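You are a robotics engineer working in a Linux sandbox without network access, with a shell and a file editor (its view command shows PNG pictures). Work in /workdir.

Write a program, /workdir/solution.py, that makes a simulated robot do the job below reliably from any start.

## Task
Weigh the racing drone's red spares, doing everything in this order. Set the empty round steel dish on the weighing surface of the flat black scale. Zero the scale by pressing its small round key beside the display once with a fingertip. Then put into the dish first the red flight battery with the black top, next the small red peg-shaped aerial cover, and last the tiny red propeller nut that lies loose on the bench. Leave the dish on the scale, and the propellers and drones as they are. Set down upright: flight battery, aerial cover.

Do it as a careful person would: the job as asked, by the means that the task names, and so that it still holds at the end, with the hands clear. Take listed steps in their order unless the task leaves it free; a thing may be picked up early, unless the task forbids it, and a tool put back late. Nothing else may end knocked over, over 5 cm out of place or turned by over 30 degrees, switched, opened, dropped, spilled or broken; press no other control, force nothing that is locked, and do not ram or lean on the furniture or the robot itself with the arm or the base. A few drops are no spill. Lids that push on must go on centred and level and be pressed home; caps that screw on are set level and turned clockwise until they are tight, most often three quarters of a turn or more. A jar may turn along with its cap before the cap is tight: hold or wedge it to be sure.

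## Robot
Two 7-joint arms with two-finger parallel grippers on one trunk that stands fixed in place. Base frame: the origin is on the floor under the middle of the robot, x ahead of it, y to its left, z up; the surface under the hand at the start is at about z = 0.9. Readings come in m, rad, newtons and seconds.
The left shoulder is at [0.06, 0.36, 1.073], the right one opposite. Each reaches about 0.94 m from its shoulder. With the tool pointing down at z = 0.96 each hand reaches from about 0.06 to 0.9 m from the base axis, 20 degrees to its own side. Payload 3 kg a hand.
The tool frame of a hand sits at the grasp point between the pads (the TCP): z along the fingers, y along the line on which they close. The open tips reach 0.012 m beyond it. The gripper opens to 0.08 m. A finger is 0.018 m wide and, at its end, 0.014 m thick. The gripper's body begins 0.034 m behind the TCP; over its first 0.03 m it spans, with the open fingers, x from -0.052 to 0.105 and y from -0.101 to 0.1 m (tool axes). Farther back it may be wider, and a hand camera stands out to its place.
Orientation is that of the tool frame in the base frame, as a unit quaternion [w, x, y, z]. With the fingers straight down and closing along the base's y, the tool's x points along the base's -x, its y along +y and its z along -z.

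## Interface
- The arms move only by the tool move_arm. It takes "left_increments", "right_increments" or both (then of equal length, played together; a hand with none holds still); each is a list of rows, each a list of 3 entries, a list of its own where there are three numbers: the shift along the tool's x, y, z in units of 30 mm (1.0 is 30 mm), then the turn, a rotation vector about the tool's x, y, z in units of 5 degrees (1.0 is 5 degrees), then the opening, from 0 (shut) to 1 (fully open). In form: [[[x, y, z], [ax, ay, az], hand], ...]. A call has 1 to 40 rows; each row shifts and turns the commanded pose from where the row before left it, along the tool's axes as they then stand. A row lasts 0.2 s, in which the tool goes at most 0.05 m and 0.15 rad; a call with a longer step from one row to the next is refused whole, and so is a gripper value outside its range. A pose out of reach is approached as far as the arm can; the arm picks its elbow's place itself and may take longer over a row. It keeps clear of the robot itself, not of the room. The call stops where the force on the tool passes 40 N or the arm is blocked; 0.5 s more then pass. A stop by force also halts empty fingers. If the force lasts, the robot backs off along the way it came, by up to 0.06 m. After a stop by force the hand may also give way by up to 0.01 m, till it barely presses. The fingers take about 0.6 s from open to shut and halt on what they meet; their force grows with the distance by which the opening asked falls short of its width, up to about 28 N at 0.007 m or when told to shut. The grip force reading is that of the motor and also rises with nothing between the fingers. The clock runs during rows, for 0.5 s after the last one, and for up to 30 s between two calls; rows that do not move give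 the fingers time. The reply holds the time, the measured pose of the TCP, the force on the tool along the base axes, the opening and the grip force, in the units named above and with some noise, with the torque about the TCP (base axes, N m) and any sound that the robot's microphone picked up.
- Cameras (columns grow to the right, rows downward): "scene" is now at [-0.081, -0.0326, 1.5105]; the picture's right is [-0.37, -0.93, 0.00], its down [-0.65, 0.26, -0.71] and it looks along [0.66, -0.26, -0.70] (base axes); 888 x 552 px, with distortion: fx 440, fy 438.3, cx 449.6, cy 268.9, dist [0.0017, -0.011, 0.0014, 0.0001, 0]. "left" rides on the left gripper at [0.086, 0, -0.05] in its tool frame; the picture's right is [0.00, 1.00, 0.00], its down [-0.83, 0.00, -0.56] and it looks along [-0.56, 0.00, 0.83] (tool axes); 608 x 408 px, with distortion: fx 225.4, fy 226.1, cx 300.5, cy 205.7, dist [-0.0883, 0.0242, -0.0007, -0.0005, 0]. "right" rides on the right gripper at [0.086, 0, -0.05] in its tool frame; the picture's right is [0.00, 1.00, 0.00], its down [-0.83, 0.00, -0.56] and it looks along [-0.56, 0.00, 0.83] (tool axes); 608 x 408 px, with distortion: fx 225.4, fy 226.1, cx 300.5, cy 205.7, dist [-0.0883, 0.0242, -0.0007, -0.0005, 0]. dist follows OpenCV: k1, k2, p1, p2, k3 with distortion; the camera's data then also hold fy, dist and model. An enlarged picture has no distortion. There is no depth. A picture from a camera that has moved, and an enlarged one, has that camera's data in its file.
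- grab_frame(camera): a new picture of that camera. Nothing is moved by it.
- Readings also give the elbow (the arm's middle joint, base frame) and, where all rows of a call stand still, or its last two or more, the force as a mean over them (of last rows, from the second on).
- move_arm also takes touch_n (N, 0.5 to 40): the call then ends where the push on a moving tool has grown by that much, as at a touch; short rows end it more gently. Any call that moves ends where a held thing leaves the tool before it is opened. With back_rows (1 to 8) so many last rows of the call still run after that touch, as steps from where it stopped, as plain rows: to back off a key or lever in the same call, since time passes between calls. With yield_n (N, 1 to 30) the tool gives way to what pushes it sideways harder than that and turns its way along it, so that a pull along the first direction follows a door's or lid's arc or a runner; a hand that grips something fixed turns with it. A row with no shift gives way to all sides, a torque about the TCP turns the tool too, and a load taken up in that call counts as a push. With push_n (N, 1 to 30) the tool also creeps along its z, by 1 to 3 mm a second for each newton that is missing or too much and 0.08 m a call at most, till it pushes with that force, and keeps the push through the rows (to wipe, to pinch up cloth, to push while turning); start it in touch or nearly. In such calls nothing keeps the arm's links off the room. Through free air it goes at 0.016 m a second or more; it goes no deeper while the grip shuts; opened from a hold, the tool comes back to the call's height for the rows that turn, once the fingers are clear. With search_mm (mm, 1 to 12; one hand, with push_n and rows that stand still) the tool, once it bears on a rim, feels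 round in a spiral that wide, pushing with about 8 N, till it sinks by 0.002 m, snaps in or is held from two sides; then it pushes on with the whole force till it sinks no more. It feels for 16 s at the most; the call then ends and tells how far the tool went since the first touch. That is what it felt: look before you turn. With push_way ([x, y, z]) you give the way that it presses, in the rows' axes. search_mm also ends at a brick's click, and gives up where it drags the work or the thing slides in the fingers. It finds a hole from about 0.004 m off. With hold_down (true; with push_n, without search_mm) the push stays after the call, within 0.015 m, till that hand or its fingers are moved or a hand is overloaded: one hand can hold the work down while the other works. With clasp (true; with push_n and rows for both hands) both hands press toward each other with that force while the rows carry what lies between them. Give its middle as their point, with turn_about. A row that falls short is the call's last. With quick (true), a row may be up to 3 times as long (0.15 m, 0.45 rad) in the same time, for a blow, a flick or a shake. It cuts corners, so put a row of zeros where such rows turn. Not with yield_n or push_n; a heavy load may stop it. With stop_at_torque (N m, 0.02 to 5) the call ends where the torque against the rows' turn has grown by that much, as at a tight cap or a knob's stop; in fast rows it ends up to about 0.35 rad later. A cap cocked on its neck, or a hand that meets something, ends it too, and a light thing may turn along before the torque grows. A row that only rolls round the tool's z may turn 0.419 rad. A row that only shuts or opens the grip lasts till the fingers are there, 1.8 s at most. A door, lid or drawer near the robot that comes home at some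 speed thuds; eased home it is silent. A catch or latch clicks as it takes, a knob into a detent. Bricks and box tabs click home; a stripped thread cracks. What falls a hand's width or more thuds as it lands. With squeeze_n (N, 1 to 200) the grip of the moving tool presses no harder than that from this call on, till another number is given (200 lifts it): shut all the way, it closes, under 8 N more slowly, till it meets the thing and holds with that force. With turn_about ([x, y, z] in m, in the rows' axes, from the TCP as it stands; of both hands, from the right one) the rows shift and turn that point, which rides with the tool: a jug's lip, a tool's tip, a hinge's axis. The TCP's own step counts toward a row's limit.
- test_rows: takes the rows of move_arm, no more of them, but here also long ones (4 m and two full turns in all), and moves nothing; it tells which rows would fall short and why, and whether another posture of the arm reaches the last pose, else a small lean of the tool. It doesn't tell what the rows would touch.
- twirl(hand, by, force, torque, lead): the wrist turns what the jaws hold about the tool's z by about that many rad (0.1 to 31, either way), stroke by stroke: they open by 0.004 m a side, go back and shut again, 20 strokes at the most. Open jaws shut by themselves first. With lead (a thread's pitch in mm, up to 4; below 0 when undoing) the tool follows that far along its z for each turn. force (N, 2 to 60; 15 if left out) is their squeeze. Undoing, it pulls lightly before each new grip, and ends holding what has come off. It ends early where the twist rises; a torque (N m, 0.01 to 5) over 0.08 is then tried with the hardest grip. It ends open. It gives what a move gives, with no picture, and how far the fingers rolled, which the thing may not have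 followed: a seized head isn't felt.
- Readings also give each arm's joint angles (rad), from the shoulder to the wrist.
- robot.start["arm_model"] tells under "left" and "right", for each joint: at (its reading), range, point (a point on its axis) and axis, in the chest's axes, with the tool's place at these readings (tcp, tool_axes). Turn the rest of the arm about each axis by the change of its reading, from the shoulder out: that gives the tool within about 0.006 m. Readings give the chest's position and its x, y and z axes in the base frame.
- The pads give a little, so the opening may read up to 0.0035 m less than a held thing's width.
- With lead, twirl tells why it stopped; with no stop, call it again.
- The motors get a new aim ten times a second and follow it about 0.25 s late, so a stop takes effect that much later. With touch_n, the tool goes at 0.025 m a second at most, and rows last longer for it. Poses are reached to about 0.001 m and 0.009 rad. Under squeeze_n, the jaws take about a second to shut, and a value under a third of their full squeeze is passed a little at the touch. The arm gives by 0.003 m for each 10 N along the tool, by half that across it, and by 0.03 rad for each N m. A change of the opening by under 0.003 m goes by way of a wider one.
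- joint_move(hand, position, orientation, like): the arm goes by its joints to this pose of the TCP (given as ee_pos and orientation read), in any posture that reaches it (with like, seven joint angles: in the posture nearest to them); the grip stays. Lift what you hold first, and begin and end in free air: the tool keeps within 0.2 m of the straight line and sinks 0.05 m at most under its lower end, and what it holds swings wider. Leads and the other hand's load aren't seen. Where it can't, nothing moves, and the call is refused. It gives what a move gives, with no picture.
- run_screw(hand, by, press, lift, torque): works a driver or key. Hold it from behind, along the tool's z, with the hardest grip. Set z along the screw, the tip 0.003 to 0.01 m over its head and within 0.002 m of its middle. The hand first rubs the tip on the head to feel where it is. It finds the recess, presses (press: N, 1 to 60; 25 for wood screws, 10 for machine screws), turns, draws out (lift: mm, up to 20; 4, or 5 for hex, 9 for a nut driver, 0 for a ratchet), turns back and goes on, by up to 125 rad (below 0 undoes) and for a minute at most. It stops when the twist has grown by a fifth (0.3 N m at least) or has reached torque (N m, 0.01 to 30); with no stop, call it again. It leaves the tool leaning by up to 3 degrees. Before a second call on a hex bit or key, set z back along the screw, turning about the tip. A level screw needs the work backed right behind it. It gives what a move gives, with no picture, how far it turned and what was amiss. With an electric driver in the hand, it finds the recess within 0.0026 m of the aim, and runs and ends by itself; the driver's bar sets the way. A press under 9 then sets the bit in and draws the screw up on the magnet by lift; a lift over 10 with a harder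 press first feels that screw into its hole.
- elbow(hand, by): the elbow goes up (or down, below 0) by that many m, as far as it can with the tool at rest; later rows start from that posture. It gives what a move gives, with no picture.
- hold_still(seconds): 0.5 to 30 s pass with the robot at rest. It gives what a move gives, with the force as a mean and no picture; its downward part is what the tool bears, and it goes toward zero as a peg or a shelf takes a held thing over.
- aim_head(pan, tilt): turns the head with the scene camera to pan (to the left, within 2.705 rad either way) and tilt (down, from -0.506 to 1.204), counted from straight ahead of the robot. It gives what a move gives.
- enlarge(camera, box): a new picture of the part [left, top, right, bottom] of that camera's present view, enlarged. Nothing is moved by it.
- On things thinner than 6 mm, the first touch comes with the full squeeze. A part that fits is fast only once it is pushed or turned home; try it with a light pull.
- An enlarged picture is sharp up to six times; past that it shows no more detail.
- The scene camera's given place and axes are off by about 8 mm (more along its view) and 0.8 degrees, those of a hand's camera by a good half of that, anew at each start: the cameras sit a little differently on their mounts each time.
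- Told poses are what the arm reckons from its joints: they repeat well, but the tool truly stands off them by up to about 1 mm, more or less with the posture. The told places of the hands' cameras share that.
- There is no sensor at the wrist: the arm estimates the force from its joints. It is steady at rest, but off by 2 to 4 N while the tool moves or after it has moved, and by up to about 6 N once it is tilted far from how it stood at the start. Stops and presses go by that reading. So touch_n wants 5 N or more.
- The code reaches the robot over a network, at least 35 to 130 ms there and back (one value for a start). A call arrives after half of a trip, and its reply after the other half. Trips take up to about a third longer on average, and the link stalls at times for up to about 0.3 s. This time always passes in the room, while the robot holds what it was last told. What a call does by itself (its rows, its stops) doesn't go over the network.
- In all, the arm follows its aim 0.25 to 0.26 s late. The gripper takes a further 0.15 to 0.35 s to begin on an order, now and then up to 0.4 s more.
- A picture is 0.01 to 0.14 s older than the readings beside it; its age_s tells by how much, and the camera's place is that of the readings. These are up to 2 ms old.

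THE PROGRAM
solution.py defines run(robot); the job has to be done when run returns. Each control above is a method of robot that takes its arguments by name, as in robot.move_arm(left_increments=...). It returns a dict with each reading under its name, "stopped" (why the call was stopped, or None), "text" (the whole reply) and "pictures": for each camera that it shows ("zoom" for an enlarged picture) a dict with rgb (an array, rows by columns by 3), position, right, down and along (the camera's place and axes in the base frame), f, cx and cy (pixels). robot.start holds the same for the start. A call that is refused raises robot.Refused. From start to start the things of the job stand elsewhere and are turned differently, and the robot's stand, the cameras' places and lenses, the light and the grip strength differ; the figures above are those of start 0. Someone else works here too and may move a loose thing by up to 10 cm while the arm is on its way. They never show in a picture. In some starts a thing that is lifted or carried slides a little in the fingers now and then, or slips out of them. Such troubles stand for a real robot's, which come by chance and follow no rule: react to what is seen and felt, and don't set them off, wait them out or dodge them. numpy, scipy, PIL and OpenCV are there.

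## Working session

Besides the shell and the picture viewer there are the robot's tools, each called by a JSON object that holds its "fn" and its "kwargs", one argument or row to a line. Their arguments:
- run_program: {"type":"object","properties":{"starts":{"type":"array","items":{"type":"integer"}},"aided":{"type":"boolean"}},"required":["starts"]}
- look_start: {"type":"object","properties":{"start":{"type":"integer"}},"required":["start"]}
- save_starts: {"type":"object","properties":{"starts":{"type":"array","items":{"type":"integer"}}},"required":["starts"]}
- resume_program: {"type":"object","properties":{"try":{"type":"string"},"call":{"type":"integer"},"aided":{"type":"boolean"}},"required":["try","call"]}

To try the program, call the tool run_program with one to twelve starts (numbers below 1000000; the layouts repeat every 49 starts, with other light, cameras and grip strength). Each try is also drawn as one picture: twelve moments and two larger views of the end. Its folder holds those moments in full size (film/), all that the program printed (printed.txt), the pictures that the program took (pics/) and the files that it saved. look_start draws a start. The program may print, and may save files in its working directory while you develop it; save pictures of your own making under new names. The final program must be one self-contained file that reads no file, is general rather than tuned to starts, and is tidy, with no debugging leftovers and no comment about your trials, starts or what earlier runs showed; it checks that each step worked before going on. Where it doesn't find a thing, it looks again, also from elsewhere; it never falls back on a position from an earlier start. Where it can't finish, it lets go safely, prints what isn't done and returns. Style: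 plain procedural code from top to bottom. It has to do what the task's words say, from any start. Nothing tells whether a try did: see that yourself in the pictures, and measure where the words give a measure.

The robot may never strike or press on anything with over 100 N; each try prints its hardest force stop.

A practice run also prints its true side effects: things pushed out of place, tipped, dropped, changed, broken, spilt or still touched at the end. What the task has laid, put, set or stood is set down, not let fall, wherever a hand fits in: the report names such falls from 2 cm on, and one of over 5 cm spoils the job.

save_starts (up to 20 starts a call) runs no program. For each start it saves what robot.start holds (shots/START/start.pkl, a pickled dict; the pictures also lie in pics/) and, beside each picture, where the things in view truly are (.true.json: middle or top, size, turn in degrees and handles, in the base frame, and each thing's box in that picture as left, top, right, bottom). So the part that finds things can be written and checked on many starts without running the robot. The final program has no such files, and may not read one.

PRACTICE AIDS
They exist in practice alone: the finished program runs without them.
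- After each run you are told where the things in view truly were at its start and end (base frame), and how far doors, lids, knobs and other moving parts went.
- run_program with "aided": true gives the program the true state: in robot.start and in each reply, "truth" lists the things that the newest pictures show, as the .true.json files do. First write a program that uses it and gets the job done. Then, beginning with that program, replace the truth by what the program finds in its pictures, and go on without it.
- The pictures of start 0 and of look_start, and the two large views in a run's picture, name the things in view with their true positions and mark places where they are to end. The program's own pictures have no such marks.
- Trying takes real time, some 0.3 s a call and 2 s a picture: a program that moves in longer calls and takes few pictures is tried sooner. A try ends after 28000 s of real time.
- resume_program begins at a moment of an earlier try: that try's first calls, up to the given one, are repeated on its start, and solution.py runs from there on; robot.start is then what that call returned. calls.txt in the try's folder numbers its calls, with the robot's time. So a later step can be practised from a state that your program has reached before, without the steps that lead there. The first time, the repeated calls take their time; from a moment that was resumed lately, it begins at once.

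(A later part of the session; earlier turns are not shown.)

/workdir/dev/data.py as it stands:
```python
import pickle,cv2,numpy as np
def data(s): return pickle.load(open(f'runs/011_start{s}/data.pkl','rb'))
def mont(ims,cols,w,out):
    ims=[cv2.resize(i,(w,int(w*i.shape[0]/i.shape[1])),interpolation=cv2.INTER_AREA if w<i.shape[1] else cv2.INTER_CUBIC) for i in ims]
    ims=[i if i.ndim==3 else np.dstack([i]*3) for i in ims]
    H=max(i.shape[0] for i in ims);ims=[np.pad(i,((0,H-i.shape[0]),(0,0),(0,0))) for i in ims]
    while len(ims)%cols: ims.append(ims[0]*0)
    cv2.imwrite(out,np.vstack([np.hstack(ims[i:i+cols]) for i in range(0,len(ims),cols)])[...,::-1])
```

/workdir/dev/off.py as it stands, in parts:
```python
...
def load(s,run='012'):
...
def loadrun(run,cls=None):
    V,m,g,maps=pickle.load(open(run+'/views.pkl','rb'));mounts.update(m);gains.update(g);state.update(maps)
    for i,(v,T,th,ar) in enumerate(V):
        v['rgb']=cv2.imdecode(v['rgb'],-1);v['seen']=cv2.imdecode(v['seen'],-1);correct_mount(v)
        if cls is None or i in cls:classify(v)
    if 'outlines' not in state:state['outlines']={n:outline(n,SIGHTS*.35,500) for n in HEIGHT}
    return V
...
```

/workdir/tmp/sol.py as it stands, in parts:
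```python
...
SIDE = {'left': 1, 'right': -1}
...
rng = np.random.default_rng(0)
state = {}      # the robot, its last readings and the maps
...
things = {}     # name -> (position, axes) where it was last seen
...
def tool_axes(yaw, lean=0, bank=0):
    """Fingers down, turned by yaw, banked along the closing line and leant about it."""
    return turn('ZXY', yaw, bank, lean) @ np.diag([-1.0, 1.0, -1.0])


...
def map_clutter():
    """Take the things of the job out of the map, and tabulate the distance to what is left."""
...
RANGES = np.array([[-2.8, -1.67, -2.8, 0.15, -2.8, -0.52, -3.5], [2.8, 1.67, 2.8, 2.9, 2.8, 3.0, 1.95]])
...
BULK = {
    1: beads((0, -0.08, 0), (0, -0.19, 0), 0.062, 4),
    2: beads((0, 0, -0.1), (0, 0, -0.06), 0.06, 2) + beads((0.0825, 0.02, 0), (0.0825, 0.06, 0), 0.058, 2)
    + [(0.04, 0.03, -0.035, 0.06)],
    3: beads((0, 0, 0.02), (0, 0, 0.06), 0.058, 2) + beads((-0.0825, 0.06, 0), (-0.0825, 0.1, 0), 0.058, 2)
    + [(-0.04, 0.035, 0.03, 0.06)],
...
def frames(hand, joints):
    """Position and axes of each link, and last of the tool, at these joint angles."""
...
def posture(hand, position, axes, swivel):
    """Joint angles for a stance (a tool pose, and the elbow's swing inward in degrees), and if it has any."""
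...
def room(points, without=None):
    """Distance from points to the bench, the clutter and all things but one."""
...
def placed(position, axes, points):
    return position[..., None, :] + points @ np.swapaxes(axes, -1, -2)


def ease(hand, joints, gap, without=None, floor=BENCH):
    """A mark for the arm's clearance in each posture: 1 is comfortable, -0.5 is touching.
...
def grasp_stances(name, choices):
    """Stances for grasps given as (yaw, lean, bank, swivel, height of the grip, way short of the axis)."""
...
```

```bash
cd /workdir && echo == 10;  sed -n '/plan_transfer -> cover/,/plan_transfer -> nut/p' runs/014_start10/log.txt | grep -v 'snap ->' | sed -n '/pick -> True/,$p'| cut -c1-220; sed -n '/plan_transfer -> nut/,/pick -> True/p' runs/014_start10/log.txt | grep -v 'snap ->' | cut -c1-200 | head -24;  echo == 12; grep -v 'snap ->' runs/014_start12/log.txt | sed -n '1,/search scale/p' | cut -c1-170 | grep -v 'travel -> ok' | head -75; grep 'accept -> scale' runs/014_start*/log.txt | cut -c10-80
```

```text
== 10
  300 pick -> True
  300 put in_dish
  300 SHIFT aerial cover [0.83, 0.026, 0.935] [0.835, 0.028, 0.976] 4
  300 SHIFT propeller nut [0.688, 0.021, 0.936] [0.377, -0.076, 0.903] 0
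  300 SHIFT propeller nut [0.377, -0.076, 0.903] [0.851, -0.02, 0.936] 0
  300 SHIFT propeller nut [0.851, -0.02, 0.936] [0.688, 0.021, 0.936] 0
  302    #194 j r [0.8345, 0.0289, 0.9858] y-179 l25 b2 s20 sw19 q4 0.72 gap 0.0203 F [0.8, -0.1, 0.5] 
  302 SHIFT aerial cover [0.835, 0.028, 0.976] [0.839, 0.03, 1.016] 6
  302 SHIFT propeller nut [0.688, 0.021, 0.936] [0.377, -0.076, 0.903] 0
  302 SHIFT propeller nut [0.377, -0.076, 0.903] [0.851, -0.02, 0.936] 0
  302 SHIFT propeller nut [0.851, -0.02, 0.936] [0.688, 0.021, 0.936] 0
  303    #195 j r [0.8376, 0.0307, 1.0262] y-179 l27 b0 s20 sw18 q4 0.69 gap 0.0203 F [-0.2, 0.7, 0.3] 
  303 SHIFT aerial cover [0.839, 0.03, 1.016] [0.84, 0.031, 1.056] 9
  303 SHIFT propeller nut [0.688, 0.021, 0.936] [0.377, -0.076, 0.903] 0
  303 SHIFT propeller nut [0.377, -0.076, 0.903] [0.851, -0.02, 0.936] 0
  303 SHIFT propeller nut [0.851, -0.02, 0.936] [0.688, 0.021, 0.936] 0
  304    #196 j r [0.8385, 0.031, 1.0661] y-179 l29 b-1 s20 sw18 q4 0.71 gap 0.0203 F [-1.0, 0.6, -0.4] 
  304 SHIFT aerial cover [0.84, 0.031, 1.056] [0.777, 0.064, 1.059] 8
  304 SHIFT propeller nut [0.688, 0.021, 0.936] [0.377, -0.076, 0.903] 0
  304 SHIFT propeller nut [0.377, -0.076, 0.903] [0.688, 0.021, 0.936] 0
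  304 SHIFT propeller nut [0.688, 0.021, 0.936] [0.851, -0.02, 0.936] 0
  305    #197 j r [0.7768, 0.0639, 1.0692] y168 l21 b-5 s20 sw17 q4 0.93 gap 0.0203 F [0.6, 0.9, -1.1] 
  305 SHIFT aerial cover [0.777, 0.064, 1.059] [0.697, 0.097, 1.061] 11
  305 SHIFT propeller nut [0.851, -0.02, 0.936] [0.377, -0.076, 0.903] 0
  305 SHIFT propeller nut [0.377, -0.076, 0.903] [0.688, 0.021, 0.936] 0
  305 SHIFT propeller nut [0.688, 0.021, 0.936] [0.851, -0.02, 0.936] 0
  306    #198 j r [0.6978, 0.0963, 1.0706] y156 l15 b-6 s15 sw10 q4 1.14 gap 0.0203 F [0.0, -0.9, -0.3] 
  306 SHIFT aerial cover [0.697, 0.097, 1.061] [0.603, 0.121, 1.061] 12
  306 SHIFT propeller nut [0.851, -0.02, 0.936] [0.377, -0.076, 0.903] 0
  306 SHIFT propeller nut [0.377, -0.076, 0.903] [0.688, 0.021, 0.936] 0
  308    #199 j r [0.6042, 0.1203, 1.0706] y146 l10 b-3 s10 sw8 q4 1.36 gap 0.0203 F [0.9, -1.1, -0.6] 
  308 SHIFT aerial cover [0.603, 0.121, 1.061] [0.502, 0.129, 1.06] 11
  308 SHIFT propeller nut [0.688, 0.021, 0.936] [0.377, -0.076, 0.903] 0
  308 SHIFT propeller nut [0.377, -0.076, 0.903] [0.688, 0.021, 0.936] 0
  309    #200 j r [0.5038, 0.1284, 1.07] y137 l10 b1 s6 sw3 q4 1.57 gap 0.0203 F [0.5, 0.8, -0.8] 
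  309 SHIFT aerial cover [0.502, 0.129, 1.06] [0.401, 0.117, 1.059] 7
  309 SHIFT propeller nut [0.688, 0.021, 0.936] [0.377, -0.076, 0.903] 0
  310    #201 j r [0.4026, 0.1168, 1.0685] y128 l14 b4 s3 sw1 q4 1.79 gap 0.0203 F [1.1, -0.3, -0.2] 
  310 SHIFT aerial cover [0.401, 0.117, 1.059] [0.31, 0.084, 1.055] 0
  311    #202 j r [0.3103, 0.0847, 1.0647] y121 l21 b3 s1 sw0 q4 2.01 gap 0.0203 F [0.8, -0.1, 0.0] 
  311 SHIFT aerial cover [0.31, 0.084, 1.055] [0.311, 0.085, 0.973] 0
  313    #203 m r [0.3115, 0.0856, 0.9829] y121 l21 b3 s0 sw0 q4 2.10 gap 0.0203 F [0.0, -0.4, 0.6] 
  313 travel -> ok
  313 let_go [120 221 226 160  88  46  19   9]
  314 HELD cover [0.312 0.085 0.973] TRUE [0.311, 0.085, 0.972] yaw -150.0 tilt 0 foot 0.957
  314 SHIFT aerial cover [0.311, 0.085, 0.972] [0.311, 0.086, 0.947] 0
  318    #207 m r [0.3116, 0.0863, 0.9564] y121 l21 b3 s0 sw-1 q4 2.12 gap 0.0203 F [0.9, -0.9, 0.9] stopped in row 16 (right hand): the force on the tool changed by as much as was asked; the commanded pose now lies on t
  319    #208 m r [0.3116, 0.0863, 0.9563] y121 l21 b3 s0 sw-1 q4 2.12 gap 0.0262 F [0.8, -1.2, 0.4] 
  320    #209 m r [0.3116, 0.0863, 0.9564] y121 l21 b3 s0 sw-1 q4 2.12 gap 0.0343 F [0.9, -1.2, 0.4] 
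  322    #210 m r [0.3119, 0.0858, 1.036] y121 l21 b3 s0 sw-0 q4 2.04 gap 0.0343 F [1.1, -0.9, -0.1] 
  322 put -> True
  323 accept -> cover True 0.71 [0.31  0.087 0.947] z[0. 0. 1.] yaw 0 TRUE [0.311, 0.086, 0.946] yaw -150.0 tilt 0 foot 0.932
  323 plan_transfer -> nut 0.83 of 1.00
  323 plan_transfer -> nut 0.83 of 1.00
  323 pick nut r [0.3777, -0.0744, 0.915] y-87 l16 b0 s0 [118 216 218 115 110  63  19   6]
  323 SHIFT steel parts dish [0.337, 0.061, 0.939] [0.344, 0.064, 0.939] 0
  323 SHIFT flight battery [0.323, 0.034, 0.971] [0.352, 0.047, 0.953] 90
  323 SHIFT aerial cover [0.311, 0.086, 0.946] [0.386, 0.067, 0.946] 0
  333    #213 m r [0.3773, -0.0742, 0.9853] y-87 l16 b-0 s0 sw-0 q4 2.68 gap 0.0262 F [0.2, 1.1, 0.9] 
  333 travel -> ok
  334 accept -> nut True 0.83 [ 0.377 -0.074  0.903] z[0. 0. 1.] yaw 0 TRUE [0.377, -0.076, 0.903] yaw -90.0 tilt 0 foot 0.9
  338    #216 m r [0.3772, -0.0742, 0.934] y-87 l16 b0 s0 sw-0 q4 2.72 gap 0.0262 F [-1.0, -1.0, 0.5] 
  339 accept -> nut True 0.81 [ 0.377 -0.075  0.903] z[0. 0. 1.] yaw 0 TRUE [0.377, -0.076, 0.903] yaw -90.0 tilt 0 foot 0.9
  340    #219 m r [0.3769, -0.0742, 0.9148] y-87 l16 b-0 s0 sw-0 q4 2.71 gap 0.0262 F [-0.6, 0.2, 1.2] 
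  342    #220 m r [0.3772, -0.0744, 0.9157] y-87 l16 b-0 s0 sw-0 q4 2.71 gap 0.0085 F [0.2, 0.5, 2.7] 
  343    #221 m r [0.3774, -0.0746, 0.9347] y-87 l16 b-0 s0 sw-0 q4 2.71 gap 0.0085 F [-0.7, 0.4, -0.2] 
  343 pick -> True
== 12
   97 accept -> scale True 0.89 [0.451 0.06  0.909] z[0. 0. 1.] yaw -1 TRUE [0.45, 0.06, 0.909] yaw 90.0 tilt 0 foot 0.9
   97 accept -> dish True 0.69 [ 0.47  -0.222  0.921] z[0. 0. 1.] yaw 0 TRUE [0.47, -0.22, 0.921] yaw -90.0 tilt 0 foot 0.9
   97 accept -> battery True 0.77 [ 0.597 -0.185  0.937] z[0. 0. 1.] yaw 23 TRUE [0.598, -0.185, 0.939] yaw -156.0 tilt 0 foot 0.9
   97 accept -> cover True 0.73 [0.927 0.022 0.914] z[0. 0. 1.] yaw 0 TRUE [0.927, 0.024, 0.914] yaw -90.0 tilt 0 foot 0.9
   97 accept -> nut True 0.61 [ 0.477 -0.078  0.903] z[0. 0. 1.] yaw 0 TRUE [0.477, -0.076, 0.903] yaw -90.0 tilt 0 foot 0.9
   97 cut_off -> (np.True_, array([-0.93, -1.41]))
   97 plan_transfer -> cover -1.25 of -1.25
   97 pick cover l [0.9201, 0.0239, 0.92] y162 l52 b5 s82 [79  3  3 33 28 40  2  5]
  128    #92 m l [0.4202, 0.4493, 1.3309] y-50 l0 b-1 s0 sw-8 q4 1.89 gap 0.0382 F [-0.3, 0.4, -0.8] 
  130    #93 j l [0.5189, 0.4661, 1.3321] y-64 l-16 b2 s0 sw-5 q4 1.73 gap 0.0382 F [0.3, -0.4, -0.2] 
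  131    #94 j l [0.6165, 0.4894, 1.3264] y-73 l-26 b12 s-5 sw-1 q4 1.57 gap 0.0382 F [0.0, 0.3, -0.4] 
  132    #95 j l [0.708, 0.5082, 1.3182] y-80 l-27 b27 s-2 sw8 q4 1.40 gap 0.0382 F [1.1, -0.1, -0.5] 
  134    #96 j l [0.7878, 0.5067, 1.3162] y-92 l-16 b41 s7 sw16 q4 1.25 gap 0.0382 F [0.1, 0.0, 0.3] 
  136    #97 j l [0.8569, 0.466, 1.3243] y-120 l11 b50 s18 sw31 q4 1.09 gap 0.0382 F [1.1, -1.0, -1.0] 
  138    #98 j l [0.9092, 0.3715, 1.3333] y-156 l45 b45 s32 sw48 q4 0.93 gap 0.0382 F [0.8, -0.8, 0.1] 
  140    #99 j l [0.9322, 0.2199, 1.325] y178 l65 b27 s49 sw64 q4 0.77 gap 0.0382 F [0.8, -1.1, -0.7] 
  140 SHIFT propeller nut [0.477, -0.076, 0.903] [0.951, -0.02, 0.936] 0
  140 SHIFT propeller nut [0.951, -0.02, 0.936] [0.788, 0.02, 0.936] 0
  141    #100 j l [0.9105, 0.0277, 1.2787] y160 l74 b6 s65 sw82 q4 0.61 gap 0.0382 F [2.2, -2.2, 0.3] 
  141 SHIFT propeller nut [0.788, 0.02, 0.936] [0.477, -0.076, 0.903] 0
  141 SHIFT propeller nut [0.477, -0.076, 0.903] [0.951, -0.02, 0.936] 0
  141 SHIFT propeller nut [0.951, -0.02, 0.936] [0.788, 0.02, 0.936] 0
  142    #101 j l [0.9178, 0.0223, 1.2342] y160 l71 b6 s82 sw80 q4 0.61 gap 0.0382 F [2.2, -1.0, 0.7] 
  142 SHIFT propeller nut [0.788, 0.02, 0.936] [0.477, -0.076, 0.903] 0
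  142 SHIFT propeller nut [0.477, -0.076, 0.903] [0.951, -0.02, 0.936] 0
  142 SHIFT propeller nut [0.951, -0.02, 0.936] [0.788, 0.02, 0.936] 0
  143    #102 j l [0.9239, 0.0185, 1.1879] y160 l68 b6 s82 sw79 q4 0.60 gap 0.0382 F [1.6, -1.0, 0.7] 
  143 SHIFT propeller nut [0.788, 0.02, 0.936] [0.477, -0.076, 0.903] 0
  143 SHIFT propeller nut [0.477, -0.076, 0.903] [0.951, -0.02, 0.936] 0
  143 SHIFT propeller nut [0.951, -0.02, 0.936] [0.788, 0.02, 0.936] 0
  144    #103 j l [0.9278, 0.0173, 1.1419] y160 l66 b5 s82 sw86 q4 0.62 gap 0.0382 F [2.2, -0.3, -0.8] 
  144 SHIFT propeller nut [0.788, 0.02, 0.936] [0.477, -0.076, 0.903] 0
  144 SHIFT propeller nut [0.477, -0.076, 0.903] [0.951, -0.02, 0.936] 0
  144 SHIFT propeller nut [0.951, -0.02, 0.936] [0.788, 0.02, 0.936] 0
  145    #104 j l [0.9297, 0.0157, 1.0962] y161 l62 b5 s82 sw85 q4 0.62 gap 0.0382 F [1.6, -1.3, -0.2] 
  145 SHIFT propeller nut [0.788, 0.02, 0.936] [0.477, -0.076, 0.903] 0
  145 SHIFT propeller nut [0.477, -0.076, 0.903] [0.951, -0.02, 0.936] 0
  145 SHIFT propeller nut [0.951, -0.02, 0.936] [0.788, 0.02, 0.936] 0
  146    #105 j l [0.9301, 0.0179, 1.0495] y161 l60 b5 s82 sw83 q4 0.63 gap 0.0382 F [1.7, -0.7, -0.1] 
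  146 SHIFT propeller nut [0.788, 0.02, 0.936] [0.477, -0.076, 0.903] 0
  146 SHIFT propeller nut [0.477, -0.076, 0.903] [0.951, -0.02, 0.936] 0
  146 SHIFT propeller nut [0.951, -0.02, 0.936] [0.788, 0.02, 0.936] 0
  147    #106 j l [0.9297, 0.0202, 1.0031] y161 l57 b5 s82 sw82 q4 0.60 gap 0.0382 F [1.9, -2.2, 0.3] 
  147 SHIFT propeller nut [0.788, 0.02, 0.936] [0.477, -0.076, 0.903] 0
  147 SHIFT propeller nut [0.477, -0.076, 0.903] [0.951, -0.02, 0.936] 0
  147 SHIFT propeller nut [0.951, -0.02, 0.936] [0.788, 0.02, 0.936] 0
  148 SHIFT propeller nut [0.788, 0.02, 0.936] [0.477, -0.076, 0.903] 0
  148 SHIFT propeller nut [0.477, -0.076, 0.903] [0.951, -0.02, 0.936] 0
  148 SHIFT propeller nut [0.951, -0.02, 0.936] [0.788, 0.02, 0.936] 0
  148 accept -> cover True 0.84 [0.926 0.022 0.914] z[0. 0. 1.] yaw 0 TRUE [0.927, 0.024, 0.914] yaw -90.0 tilt 0 foot 0.9
  148 SHIFT propeller nut [0.788, 0.02, 0.936] [0.477, -0.076, 0.903] 0
  148 SHIFT propeller nut [0.477, -0.076, 0.903] [0.951, -0.02, 0.936] 0
  148 SHIFT propeller nut [0.951, -0.02, 0.936] [0.788, 0.02, 0.936] 0
  151    #109 m l [0.9232, 0.023, 0.9522] y161 l54 b5 s82 sw80 q4 0.64 gap 0.0382 F [1.8, -0.6, 0.8] 
  151 SHIFT propeller nut [0.788, 0.02, 0.936] [0.477, -0.076, 0.903] 0
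  151 SHIFT propeller nut [0.477, -0.076, 0.903] [0.951, -0.02, 0.936] 0
  151 SHIFT propeller nut [0.951, -0.02, 0.936] [0.788, 0.02, 0.936] 0
  152 SHIFT propeller nut [0.788, 0.02, 0.936] [0.477, -0.076, 0.903] 0
  152 SHIFT propeller nut [0.477, -0.076, 0.903] [0.951, -0.02, 0.936] 0
  152 SHIFT propeller nut [0.951, -0.02, 0.936] [0.788, 0.02, 0.936] 0
  152 accept -> cover True 0.89 [0.926 0.022 0.914] z[0. 0. 1.] yaw 0 TRUE [0.927, 0.024, 0.914] yaw -90.0 tilt 0 foot 0.9
  152 SHIFT propeller nut [0.788, 0.02, 0.936] [0.477, -0.076, 0.903] 0
  152 SHIFT propeller nut [0.477, -0.076, 0.903] [0.951, -0.02, 0.936] 0
  152 SHIFT propeller nut [0.951, -0.02, 0.936] [0.788, 0.02, 0.936] 0
  154    #112 m l [0.9194, 0.0223, 0.9213] y162 l52 b5 s82 sw80 q4 0.61 gap 0.0382 F [1.1, -0.6, 0.6] 
  154 SHIFT aerial cover [0.927, 0.024, 0.914] [0.926, 0.02, 0.915] 1
  154 SHIFT propeller nut [0.788, 0.02, 0.936] [0.477, -0.076, 0.903] 0
  154 SHIFT propeller nut [0.477, -0.076, 0.903] [0.951, -0.02, 0.936] 0
  154 SHIFT propeller nut [0.951, -0.02, 0.936] [0.788, 0.02, 0.936] 0
  156    #113 m l [0.9194, 0.0233, 0.9204] y162 l52 b5 s82 sw80 q4 0.61 gap 0.0214 F [0.8, -1.0, 0.4] 
  156 SHIFT aerial cover [0.926, 0.02, 0.915] [0.927, 0.019, 0.925] 1
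  156 SHIFT propeller nut [0.788, 0.02, 0.936] [0.477, -0.076, 0.903] 0
  156 SHIFT propeller nut [0.477, -0.076, 0.903] [0.951, -0.02, 0.936] 0
  156 SHIFT propeller nut [0.951, -0.02, 0.936] [0.788, 0.02, 0.936] 0
  157    #114 j l [0.921, 0.0227, 0.9307] y162 l52 b5 s82 sw79 q4 0.62 gap 0.0214 F [1.1, -0.9, -1.3] 
start0/log.txt:   92 accept -> scale True 0.88 [0.352 0.01  0.909] z[0.
start0/log.txt:  163 accept -> scale True 0.61 [0.349 0.012 0.909] z[0.
start0/log.txt:  180 accept -> scale True 0.67 [0.349 0.011 0.909] z[0.
start10/log.txt:   94 accept -> scale True 0.87 [0.354 0.061 0.909] z[0
start10/log.txt:  181 accept -> scale False 0.51 [0.351 0.073 0.909] z[
start10/log.txt:  198 accept -> scale False 0.42 [0.35  0.061 0.909] z[
start10/log.txt:  223 accept -> scale True 0.65 [0.349 0.063 0.909] z[0
start10/log.txt:  242 accept -> scale True 0.56 [0.349 0.059 0.909] z[0
start12/log.txt:   97 accept -> scale True 0.89 [0.451 0.06  0.909] z[0
start12/log.txt:  250 accept -> scale False 0.50 [0.45  0.059 0.909] z[
start12/log.txt:  267 accept -> scale False 0.43 [0.451 0.06  0.909] z[
start12/log.txt:  294 accept -> scale False 0.42 [0.518 0.026 0.909] z[
start12/log.txt:  316 accept -> scale False 0.46 [0.454 0.053 0.909] z[
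start12/log.txt:  345 accept -> scale False 0.50 [0.451 0.056 0.909] z[
start12/log.txt:  370 accept -> scale False 0.43 [0.461 0.112 0.909] z[
start12/log.txt:  392 accept -> scale False 0.35 [ 0.515 -0.45   0.909]
start12/log.txt:  413 accept -> scale False 0.30 [ 0.462 -0.453  0.909]
start12/log.txt:  440 accept -> scale False 0.30 [0.8   0.018 0.909] z[
start12/log.txt:  466 accept -> scale False 0.28 [ 0.859 -0.091  0.909]
start12/log.txt:  489 accept -> scale False 0.37 [ 0.851 -0.052  0.909]
start3/log.txt:   98 accept -> scale True 0.87 [0.45  0.109 0.909] z[0.
start3/log.txt:  164 accept -> scale False 0.55 [0.45  0.106 0.909] z[0
start3/log.txt:  180 accept -> scale False 0.46 [0.45  0.106 0.909] z[0
start3/log.txt:  206 accept -> scale False 0.45 [0.466 0.108 0.909] z[0
start3/log.txt:  238 accept -> scale False 0.49 [0.452 0.111 0.909] z[0
start3/log.txt:  262 accept -> scale True 0.59 [0.464 0.111 0.909] z[0.
start3/log.txt:  279 accept -> scale True 0.65 [0.449 0.107 0.909] z[0.
start35/log.txt:   87 accept -> scale True 0.87 [0.452 0.011 0.909] z[0
start35/log.txt:  155 accept -> scale True 0.60 [0.452 0.009 0.909] z[0
start35/log.txt:  172 accept -> scale True 0.62 [0.452 0.01  0.909] z[0
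start4/log.txt:   95 accept -> scale True 0.88 [0.352 0.059 0.909] z[0.
start4/log.txt:  184 accept -> scale True 0.58 [0.348 0.058 0.909] z[0.
start4/log.txt:  201 accept -> scale True 0.61 [0.349 0.054 0.909] z[0.
start5/log.txt:  103 accept -> scale True 0.87 [0.352 0.059 0.909] z[0.
start5/log.txt:  172 accept -> scale True 0.59 [0.351 0.06  0.909] z[0.
start5/log.txt:  189 accept -> scale True 0.58 [0.351 0.057 0.909] z[0.
start6/log.txt:   90 accept -> scale True 0.87 [0.398 0.009 0.909] z[0.
start6/log.txt:  157 accept -> scale True 0.64 [0.398 0.011 0.909] z[0.
start6/log.txt:  174 accept -> scale True 0.69 [0.397 0.009 0.909] z[0.
```

```bash
cd /workdir && grep -v -E 'snap ->|SHIFT prop|SHIFT aer' runs/014_start12/log.txt | sed -n '/#114 /,/put ->/p' | cut -c1-130 | head -22; cat > dev/v1.py <<'E'
from off import *
V=loadrun('runs/014_start12',[])
last=None
for i,(v,T,th,ar) in enumerate(V[:45]):
    m=T.get('research drone front right motor');r=T.get('research drone rear right motor');x=(m and (m['centre'],m.get('yaw')),r and r['centre'])
    if x!=last:print(i,x)
    last=x
things.update(V[30][2]);map_clutter()
st=(np.array([0.9201, 0.0239, 0.92]),tool_axes(162,52,5),80.)
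q=posture('left',*st)[0];F=frames('left',q);print(q)
for l in (1,2,3,4):
    S=np.array(BULK[l]);P=placed(*F[l],S[:,:3]);print(l);print(np.c_[P,room(P)-S[:,3]])
for z in np.arange(.915,1.15,.03):
    print(round(z,3),*posture('right',np.array([.3777,-.0744,z]),tool_axes(-87,16),0.))
E
python dev/v1.py
```

```text
  157    #114 j l [0.921, 0.0227, 0.9307] y162 l52 b5 s82 sw79 q4 0.62 gap 0.0214 F [1.1, -0.9, -1.3] 
  158    #115 j l [0.9218, 0.0228, 0.9405] y162 l53 b5 s82 sw79 q4 0.63 gap 0.0214 F [1.5, 0.4, 0.2] 
  158 pick -> True
  158 put on_bench
  162    #116 m l [0.9166, 0.0242, 1.2425] y160 l72 b6 s82 sw76 q4 0.61 gap 0.0214 F [1.7, -2.0, -1.1] 
  163    #117 j l [0.9239, 0.0558, 1.2452] y168 l68 b24 s82 sw73 q4 0.67 gap 0.0214 F [0.9, -2.0, -0.4] 
  165    #118 j l [0.9296, 0.0834, 1.2437] y179 l61 b41 s76 sw75 q4 0.72 gap 0.0214 F [1.4, -0.2, -0.8] 
  166    #119 j l [0.9335, 0.1062, 1.2397] y-161 l45 b57 s71 sw72 q4 0.76 gap 0.0214 F [1.2, -2.2, -0.2] 
  167    #120 j l [0.9354, 0.1245, 1.2331] y-125 l11 b65 s65 sw55 q4 0.79 gap 0.0214 F [1.8, -0.3, -0.6] 
  168    #121 j l [0.9349, 0.1374, 1.2268] y-84 l-27 b60 s60 sw53 q4 0.82 gap 0.0214 F [0.8, -2.0, -0.5] 
  170    #122 j l [0.9328, 0.1461, 1.2189] y-61 l-46 b47 s55 sw50 q4 0.86 gap 0.0214 F [1.1, -1.8, -0.5] 
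  171    #123 j l [0.9277, 0.1486, 1.2108] y-48 l-55 b30 s49 sw48 q4 0.90 gap 0.0214 F [2.2, -1.2, -0.3] 
  172    #124 j l [0.9216, 0.1475, 1.2034] y-40 l-58 b13 s44 sw38 q4 0.95 gap 0.0214 F [1.2, -0.1, -0.5] 
  174    #125 j l [0.9137, 0.1406, 1.1967] y-33 l-57 b-4 s39 sw37 q4 0.98 gap 0.0214 F [2.3, -1.0, 0.3] 
  175    #126 j l [0.9029, 0.1295, 1.1932] y-25 l-54 b-20 s35 sw29 q4 1.02 gap 0.0214 F [2.3, -0.1, -0.3] 
  176    #127 j l [0.8904, 0.1152, 1.1893] y-15 l-47 b-34 s30 sw25 q4 1.06 gap 0.0214 F [2.3, 0.8, 0.5] 
  177    #128 j l [0.8747, 0.0976, 1.1893] y-0 l-33 b-47 s26 sw22 q4 1.10 gap 0.0214 F [1.6, 1.1, 0.1] 
  179    #129 j l [0.8573, 0.0768, 1.1907] y23 l-11 b-54 s22 sw18 q4 1.13 gap 0.0214 F [2.0, 1.0, -0.1] 
  180    #130 j l [0.8375, 0.054, 1.1945] y49 l14 b-53 s18 sw17 q4 1.17 gap 0.0214 F [1.6, 0.9, 0.2] 
  182    #131 j l [0.8133, 0.0286, 1.2002] y70 l33 b-46 s14 sw12 q4 1.22 gap 0.0214 F [1.7, -0.1, 0.3] 
  183    #132 j l [0.787, 0.0035, 1.2088] y82 l44 b-34 s10 sw7 q4 1.25 gap 0.0214 F [0.8, -0.3, 0.2] 
  185    #133 j l [0.7582, -0.0237, 1.2182] y91 l50 b-21 s7 sw2 q4 1.29 gap 0.0214 F [1.4, 0.8, -0.9] 
0 (([0.35, 0.283, 1.054], None), [0.521, 0.202, 1.054])
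35 (([0.349, 0.284, 1.054], None), [0.521, 0.202, 1.054])
37 (([0.349, 0.284, 1.054], None), [0.519, 0.201, 1.054])
[ 0.751  1.631 -1.366  0.606  1.799  0.537 -3.491]
1
[[0.118 0.305 1.068 0.106]
 [0.145 0.281 1.066 0.104]
 [0.172 0.256 1.064 0.1  ]
 [0.199 0.231 1.062 0.079]]
2
[[0.218 0.213 1.06  0.069]
 [0.247 0.186 1.058 0.061]
 [0.341 0.202 1.018 0.004]
 [0.334 0.198 0.979 0.01 ]
 [0.286 0.194 1.019 0.027]]
3
[[0.349 0.207 1.057 0.003]
 [0.356 0.211 1.096 0.008]
 [0.393 0.114 1.038 0.062]
 [0.432 0.109 1.032 0.055]
 [0.379 0.163 1.066 0.047]]
4
[[ 0.465  0.104  1.026  0.041]
 [ 0.49   0.1    1.022  0.037]
 [ 0.514  0.096  1.018  0.035]
 [ 0.551  0.067  1.02   0.054]
 [ 0.579  0.046  1.021  0.06 ]
 [ 0.607  0.025  1.022  0.073]
 [ 0.634  0.002  1.024  0.067]
 [ 0.668 -0.003  1.018  0.056]
 [ 0.702 -0.008  1.013  0.055]
 [ 0.706  0.029  0.999  0.032]]
0.915 [ 0.727 -0.114  0.     2.715  0.555  0.421  1.75 ] True
0.945 [ 0.708 -0.199  0.     2.709  0.468  0.505  1.828] True
0.975 [ 0.693 -0.274  0.     2.692  0.407  0.593  1.887] True
1.005 [ 0.681 -0.339  0.     2.665  0.362  0.681  1.932] True
1.035 [ 0.671 -0.393  0.     2.629  0.329  0.769  1.968] False
1.065 [ 0.663 -0.437  0.     2.585  0.304  0.854  1.997] False
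1.095 [ 0.657 -0.471  0.     2.534  0.285  0.937  2.022] False
1.125 [ 0.651 -0.496  0.     2.476  0.271  1.018  2.043] False
```

```bash
cd /workdir && cat > dev/v1.py <<'E'
from off import *
S=pickle.load(open('shots/12/start.pkl','rb'))
for h in SIDE:print([np.round(j['range'],2).tolist() for j in (S['arm_model'][h]['joints'] if 'joints' in S['arm_model'][h] else [])] or str(S['arm_model'][h])[:300])
V=loadrun('runs/014_start12',[])
things.update(V[30][2]);map_clutter()
low,high=np.array([(140,200),(30,70),(-15,20),(50,130),(.02,.027),(0.004,.010)]).T
sol.RANGES[0,6]=-3.66
C=[];
for k in range(12):
    c=rng.uniform(low,high,(40000,6));p,a,s=grasp_stances('cover',c);q,ok=posture('left',p,a,s);c,q=c[ok],q[ok]
    ease('left',q,.038,'cover');sh=np.array(state['shares']).T*([25]*6+[14,6])
    C.append(np.c_[c[:,:4],c[:,4:]*1000,q[:,3],q[:,6],sh[:,:6].min(1),sh[:,6:]])
C=np.vstack(C);print(len(C))
np.set_printoptions(precision=2)
for q7 in(-3.5,-3.62):
  for sh in(7,10):
    for hm in(-2,1,4):
        m=(C[:,7]>q7)&(C[:,5]<=sh)&(C[:,9]>hm)&(C[:,10]>2)&(C[:,6]>.56)
        if m.any():print(q7,sh,hm,C[m][C[m,8].argmax()])
E
python dev/v1.py
```

```text
{'at': [0.43459, -0.03735, 0.08255, 1.67796, 0.00297, 1.50081, 0.51644], 'range': [[-2.86234, 2.86234], [-1.72788, 1.72788], [-2.86234, 2.86234], [0.10472, 3.03687], [-2.86234, 2.86234], [-0.57596, 3.12414], [-3.64774, 2.07694]], 'point': [[0.06, 0.36, 0.0], [0.06, 0.36, 0.0], [0.0493, 0.365, 0.3158
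{'at': [0.0363, -0.42708, 0.01222, 2.25165, 0.00628, 1.3172, 0.048], 'range': [[-2.86234, 2.86234], [-1.72788, 1.72788], [-2.86234, 2.86234], [0.10472, 3.03687], [-2.86234, 2.86234], [-0.57596, 3.12414], [-3.64774, 2.07694]], 'point': [[0.06, -0.36, 0.0], [0.06, -0.36, 0.0], [-0.0708, -0.3647, 0.287
44697
-3.5 7 -2 [142.04  64.15  -6.68  85.    26.43   6.76   0.7    1.89  15.06  -0.03   7.23]
-3.5 7 1 [164.51  54.02  17.95  83.06  24.23   6.7    0.65  -3.5    9.81   1.08   6.  ]
-3.5 7 4 [165.35  52.55  12.47  80.64  25.62   6.95   0.64  -3.43   8.53   5.47   6.57]
-3.5 10 -2 [143.23  65.6   -0.89  83.12  26.88   9.33   0.76   1.91  20.06  -1.75  10.91]
-3.5 10 1 [166.13  52.87  15.81  83.59  26.01   9.28   0.69  -3.45  18.64   3.07   6.  ]
-3.5 10 4 [164.51  52.43   5.6   83.74  26.41   9.42   0.68  -3.45  17.57   5.56   9.99]
-3.62 7 -2 [142.04  64.15  -6.68  85.    26.43   6.76   0.7    1.89  15.06  -0.03   7.23]
-3.62 7 1 [162.84  53.99  13.56  80.34  25.92   6.98   0.65  -3.54  10.2    4.84   6.42]
-3.62 7 4 [162.84  53.99  13.56  80.34  25.92   6.98   0.65  -3.54  10.2    4.84   6.42]
-3.62 10 -2 [162.9   54.28  11.86  82.72  26.2    9.84   0.71  -3.56  21.07   4.31   7.56]
-3.62 10 1 [162.9   54.28  11.86  82.72  26.2    9.84   0.71  -3.56  21.07   4.31   7.56]
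-3.62 10 4 [162.9   54.28  11.86  82.72  26.2    9.84   0.71  -3.56  21.07   4.31   7.56]
```

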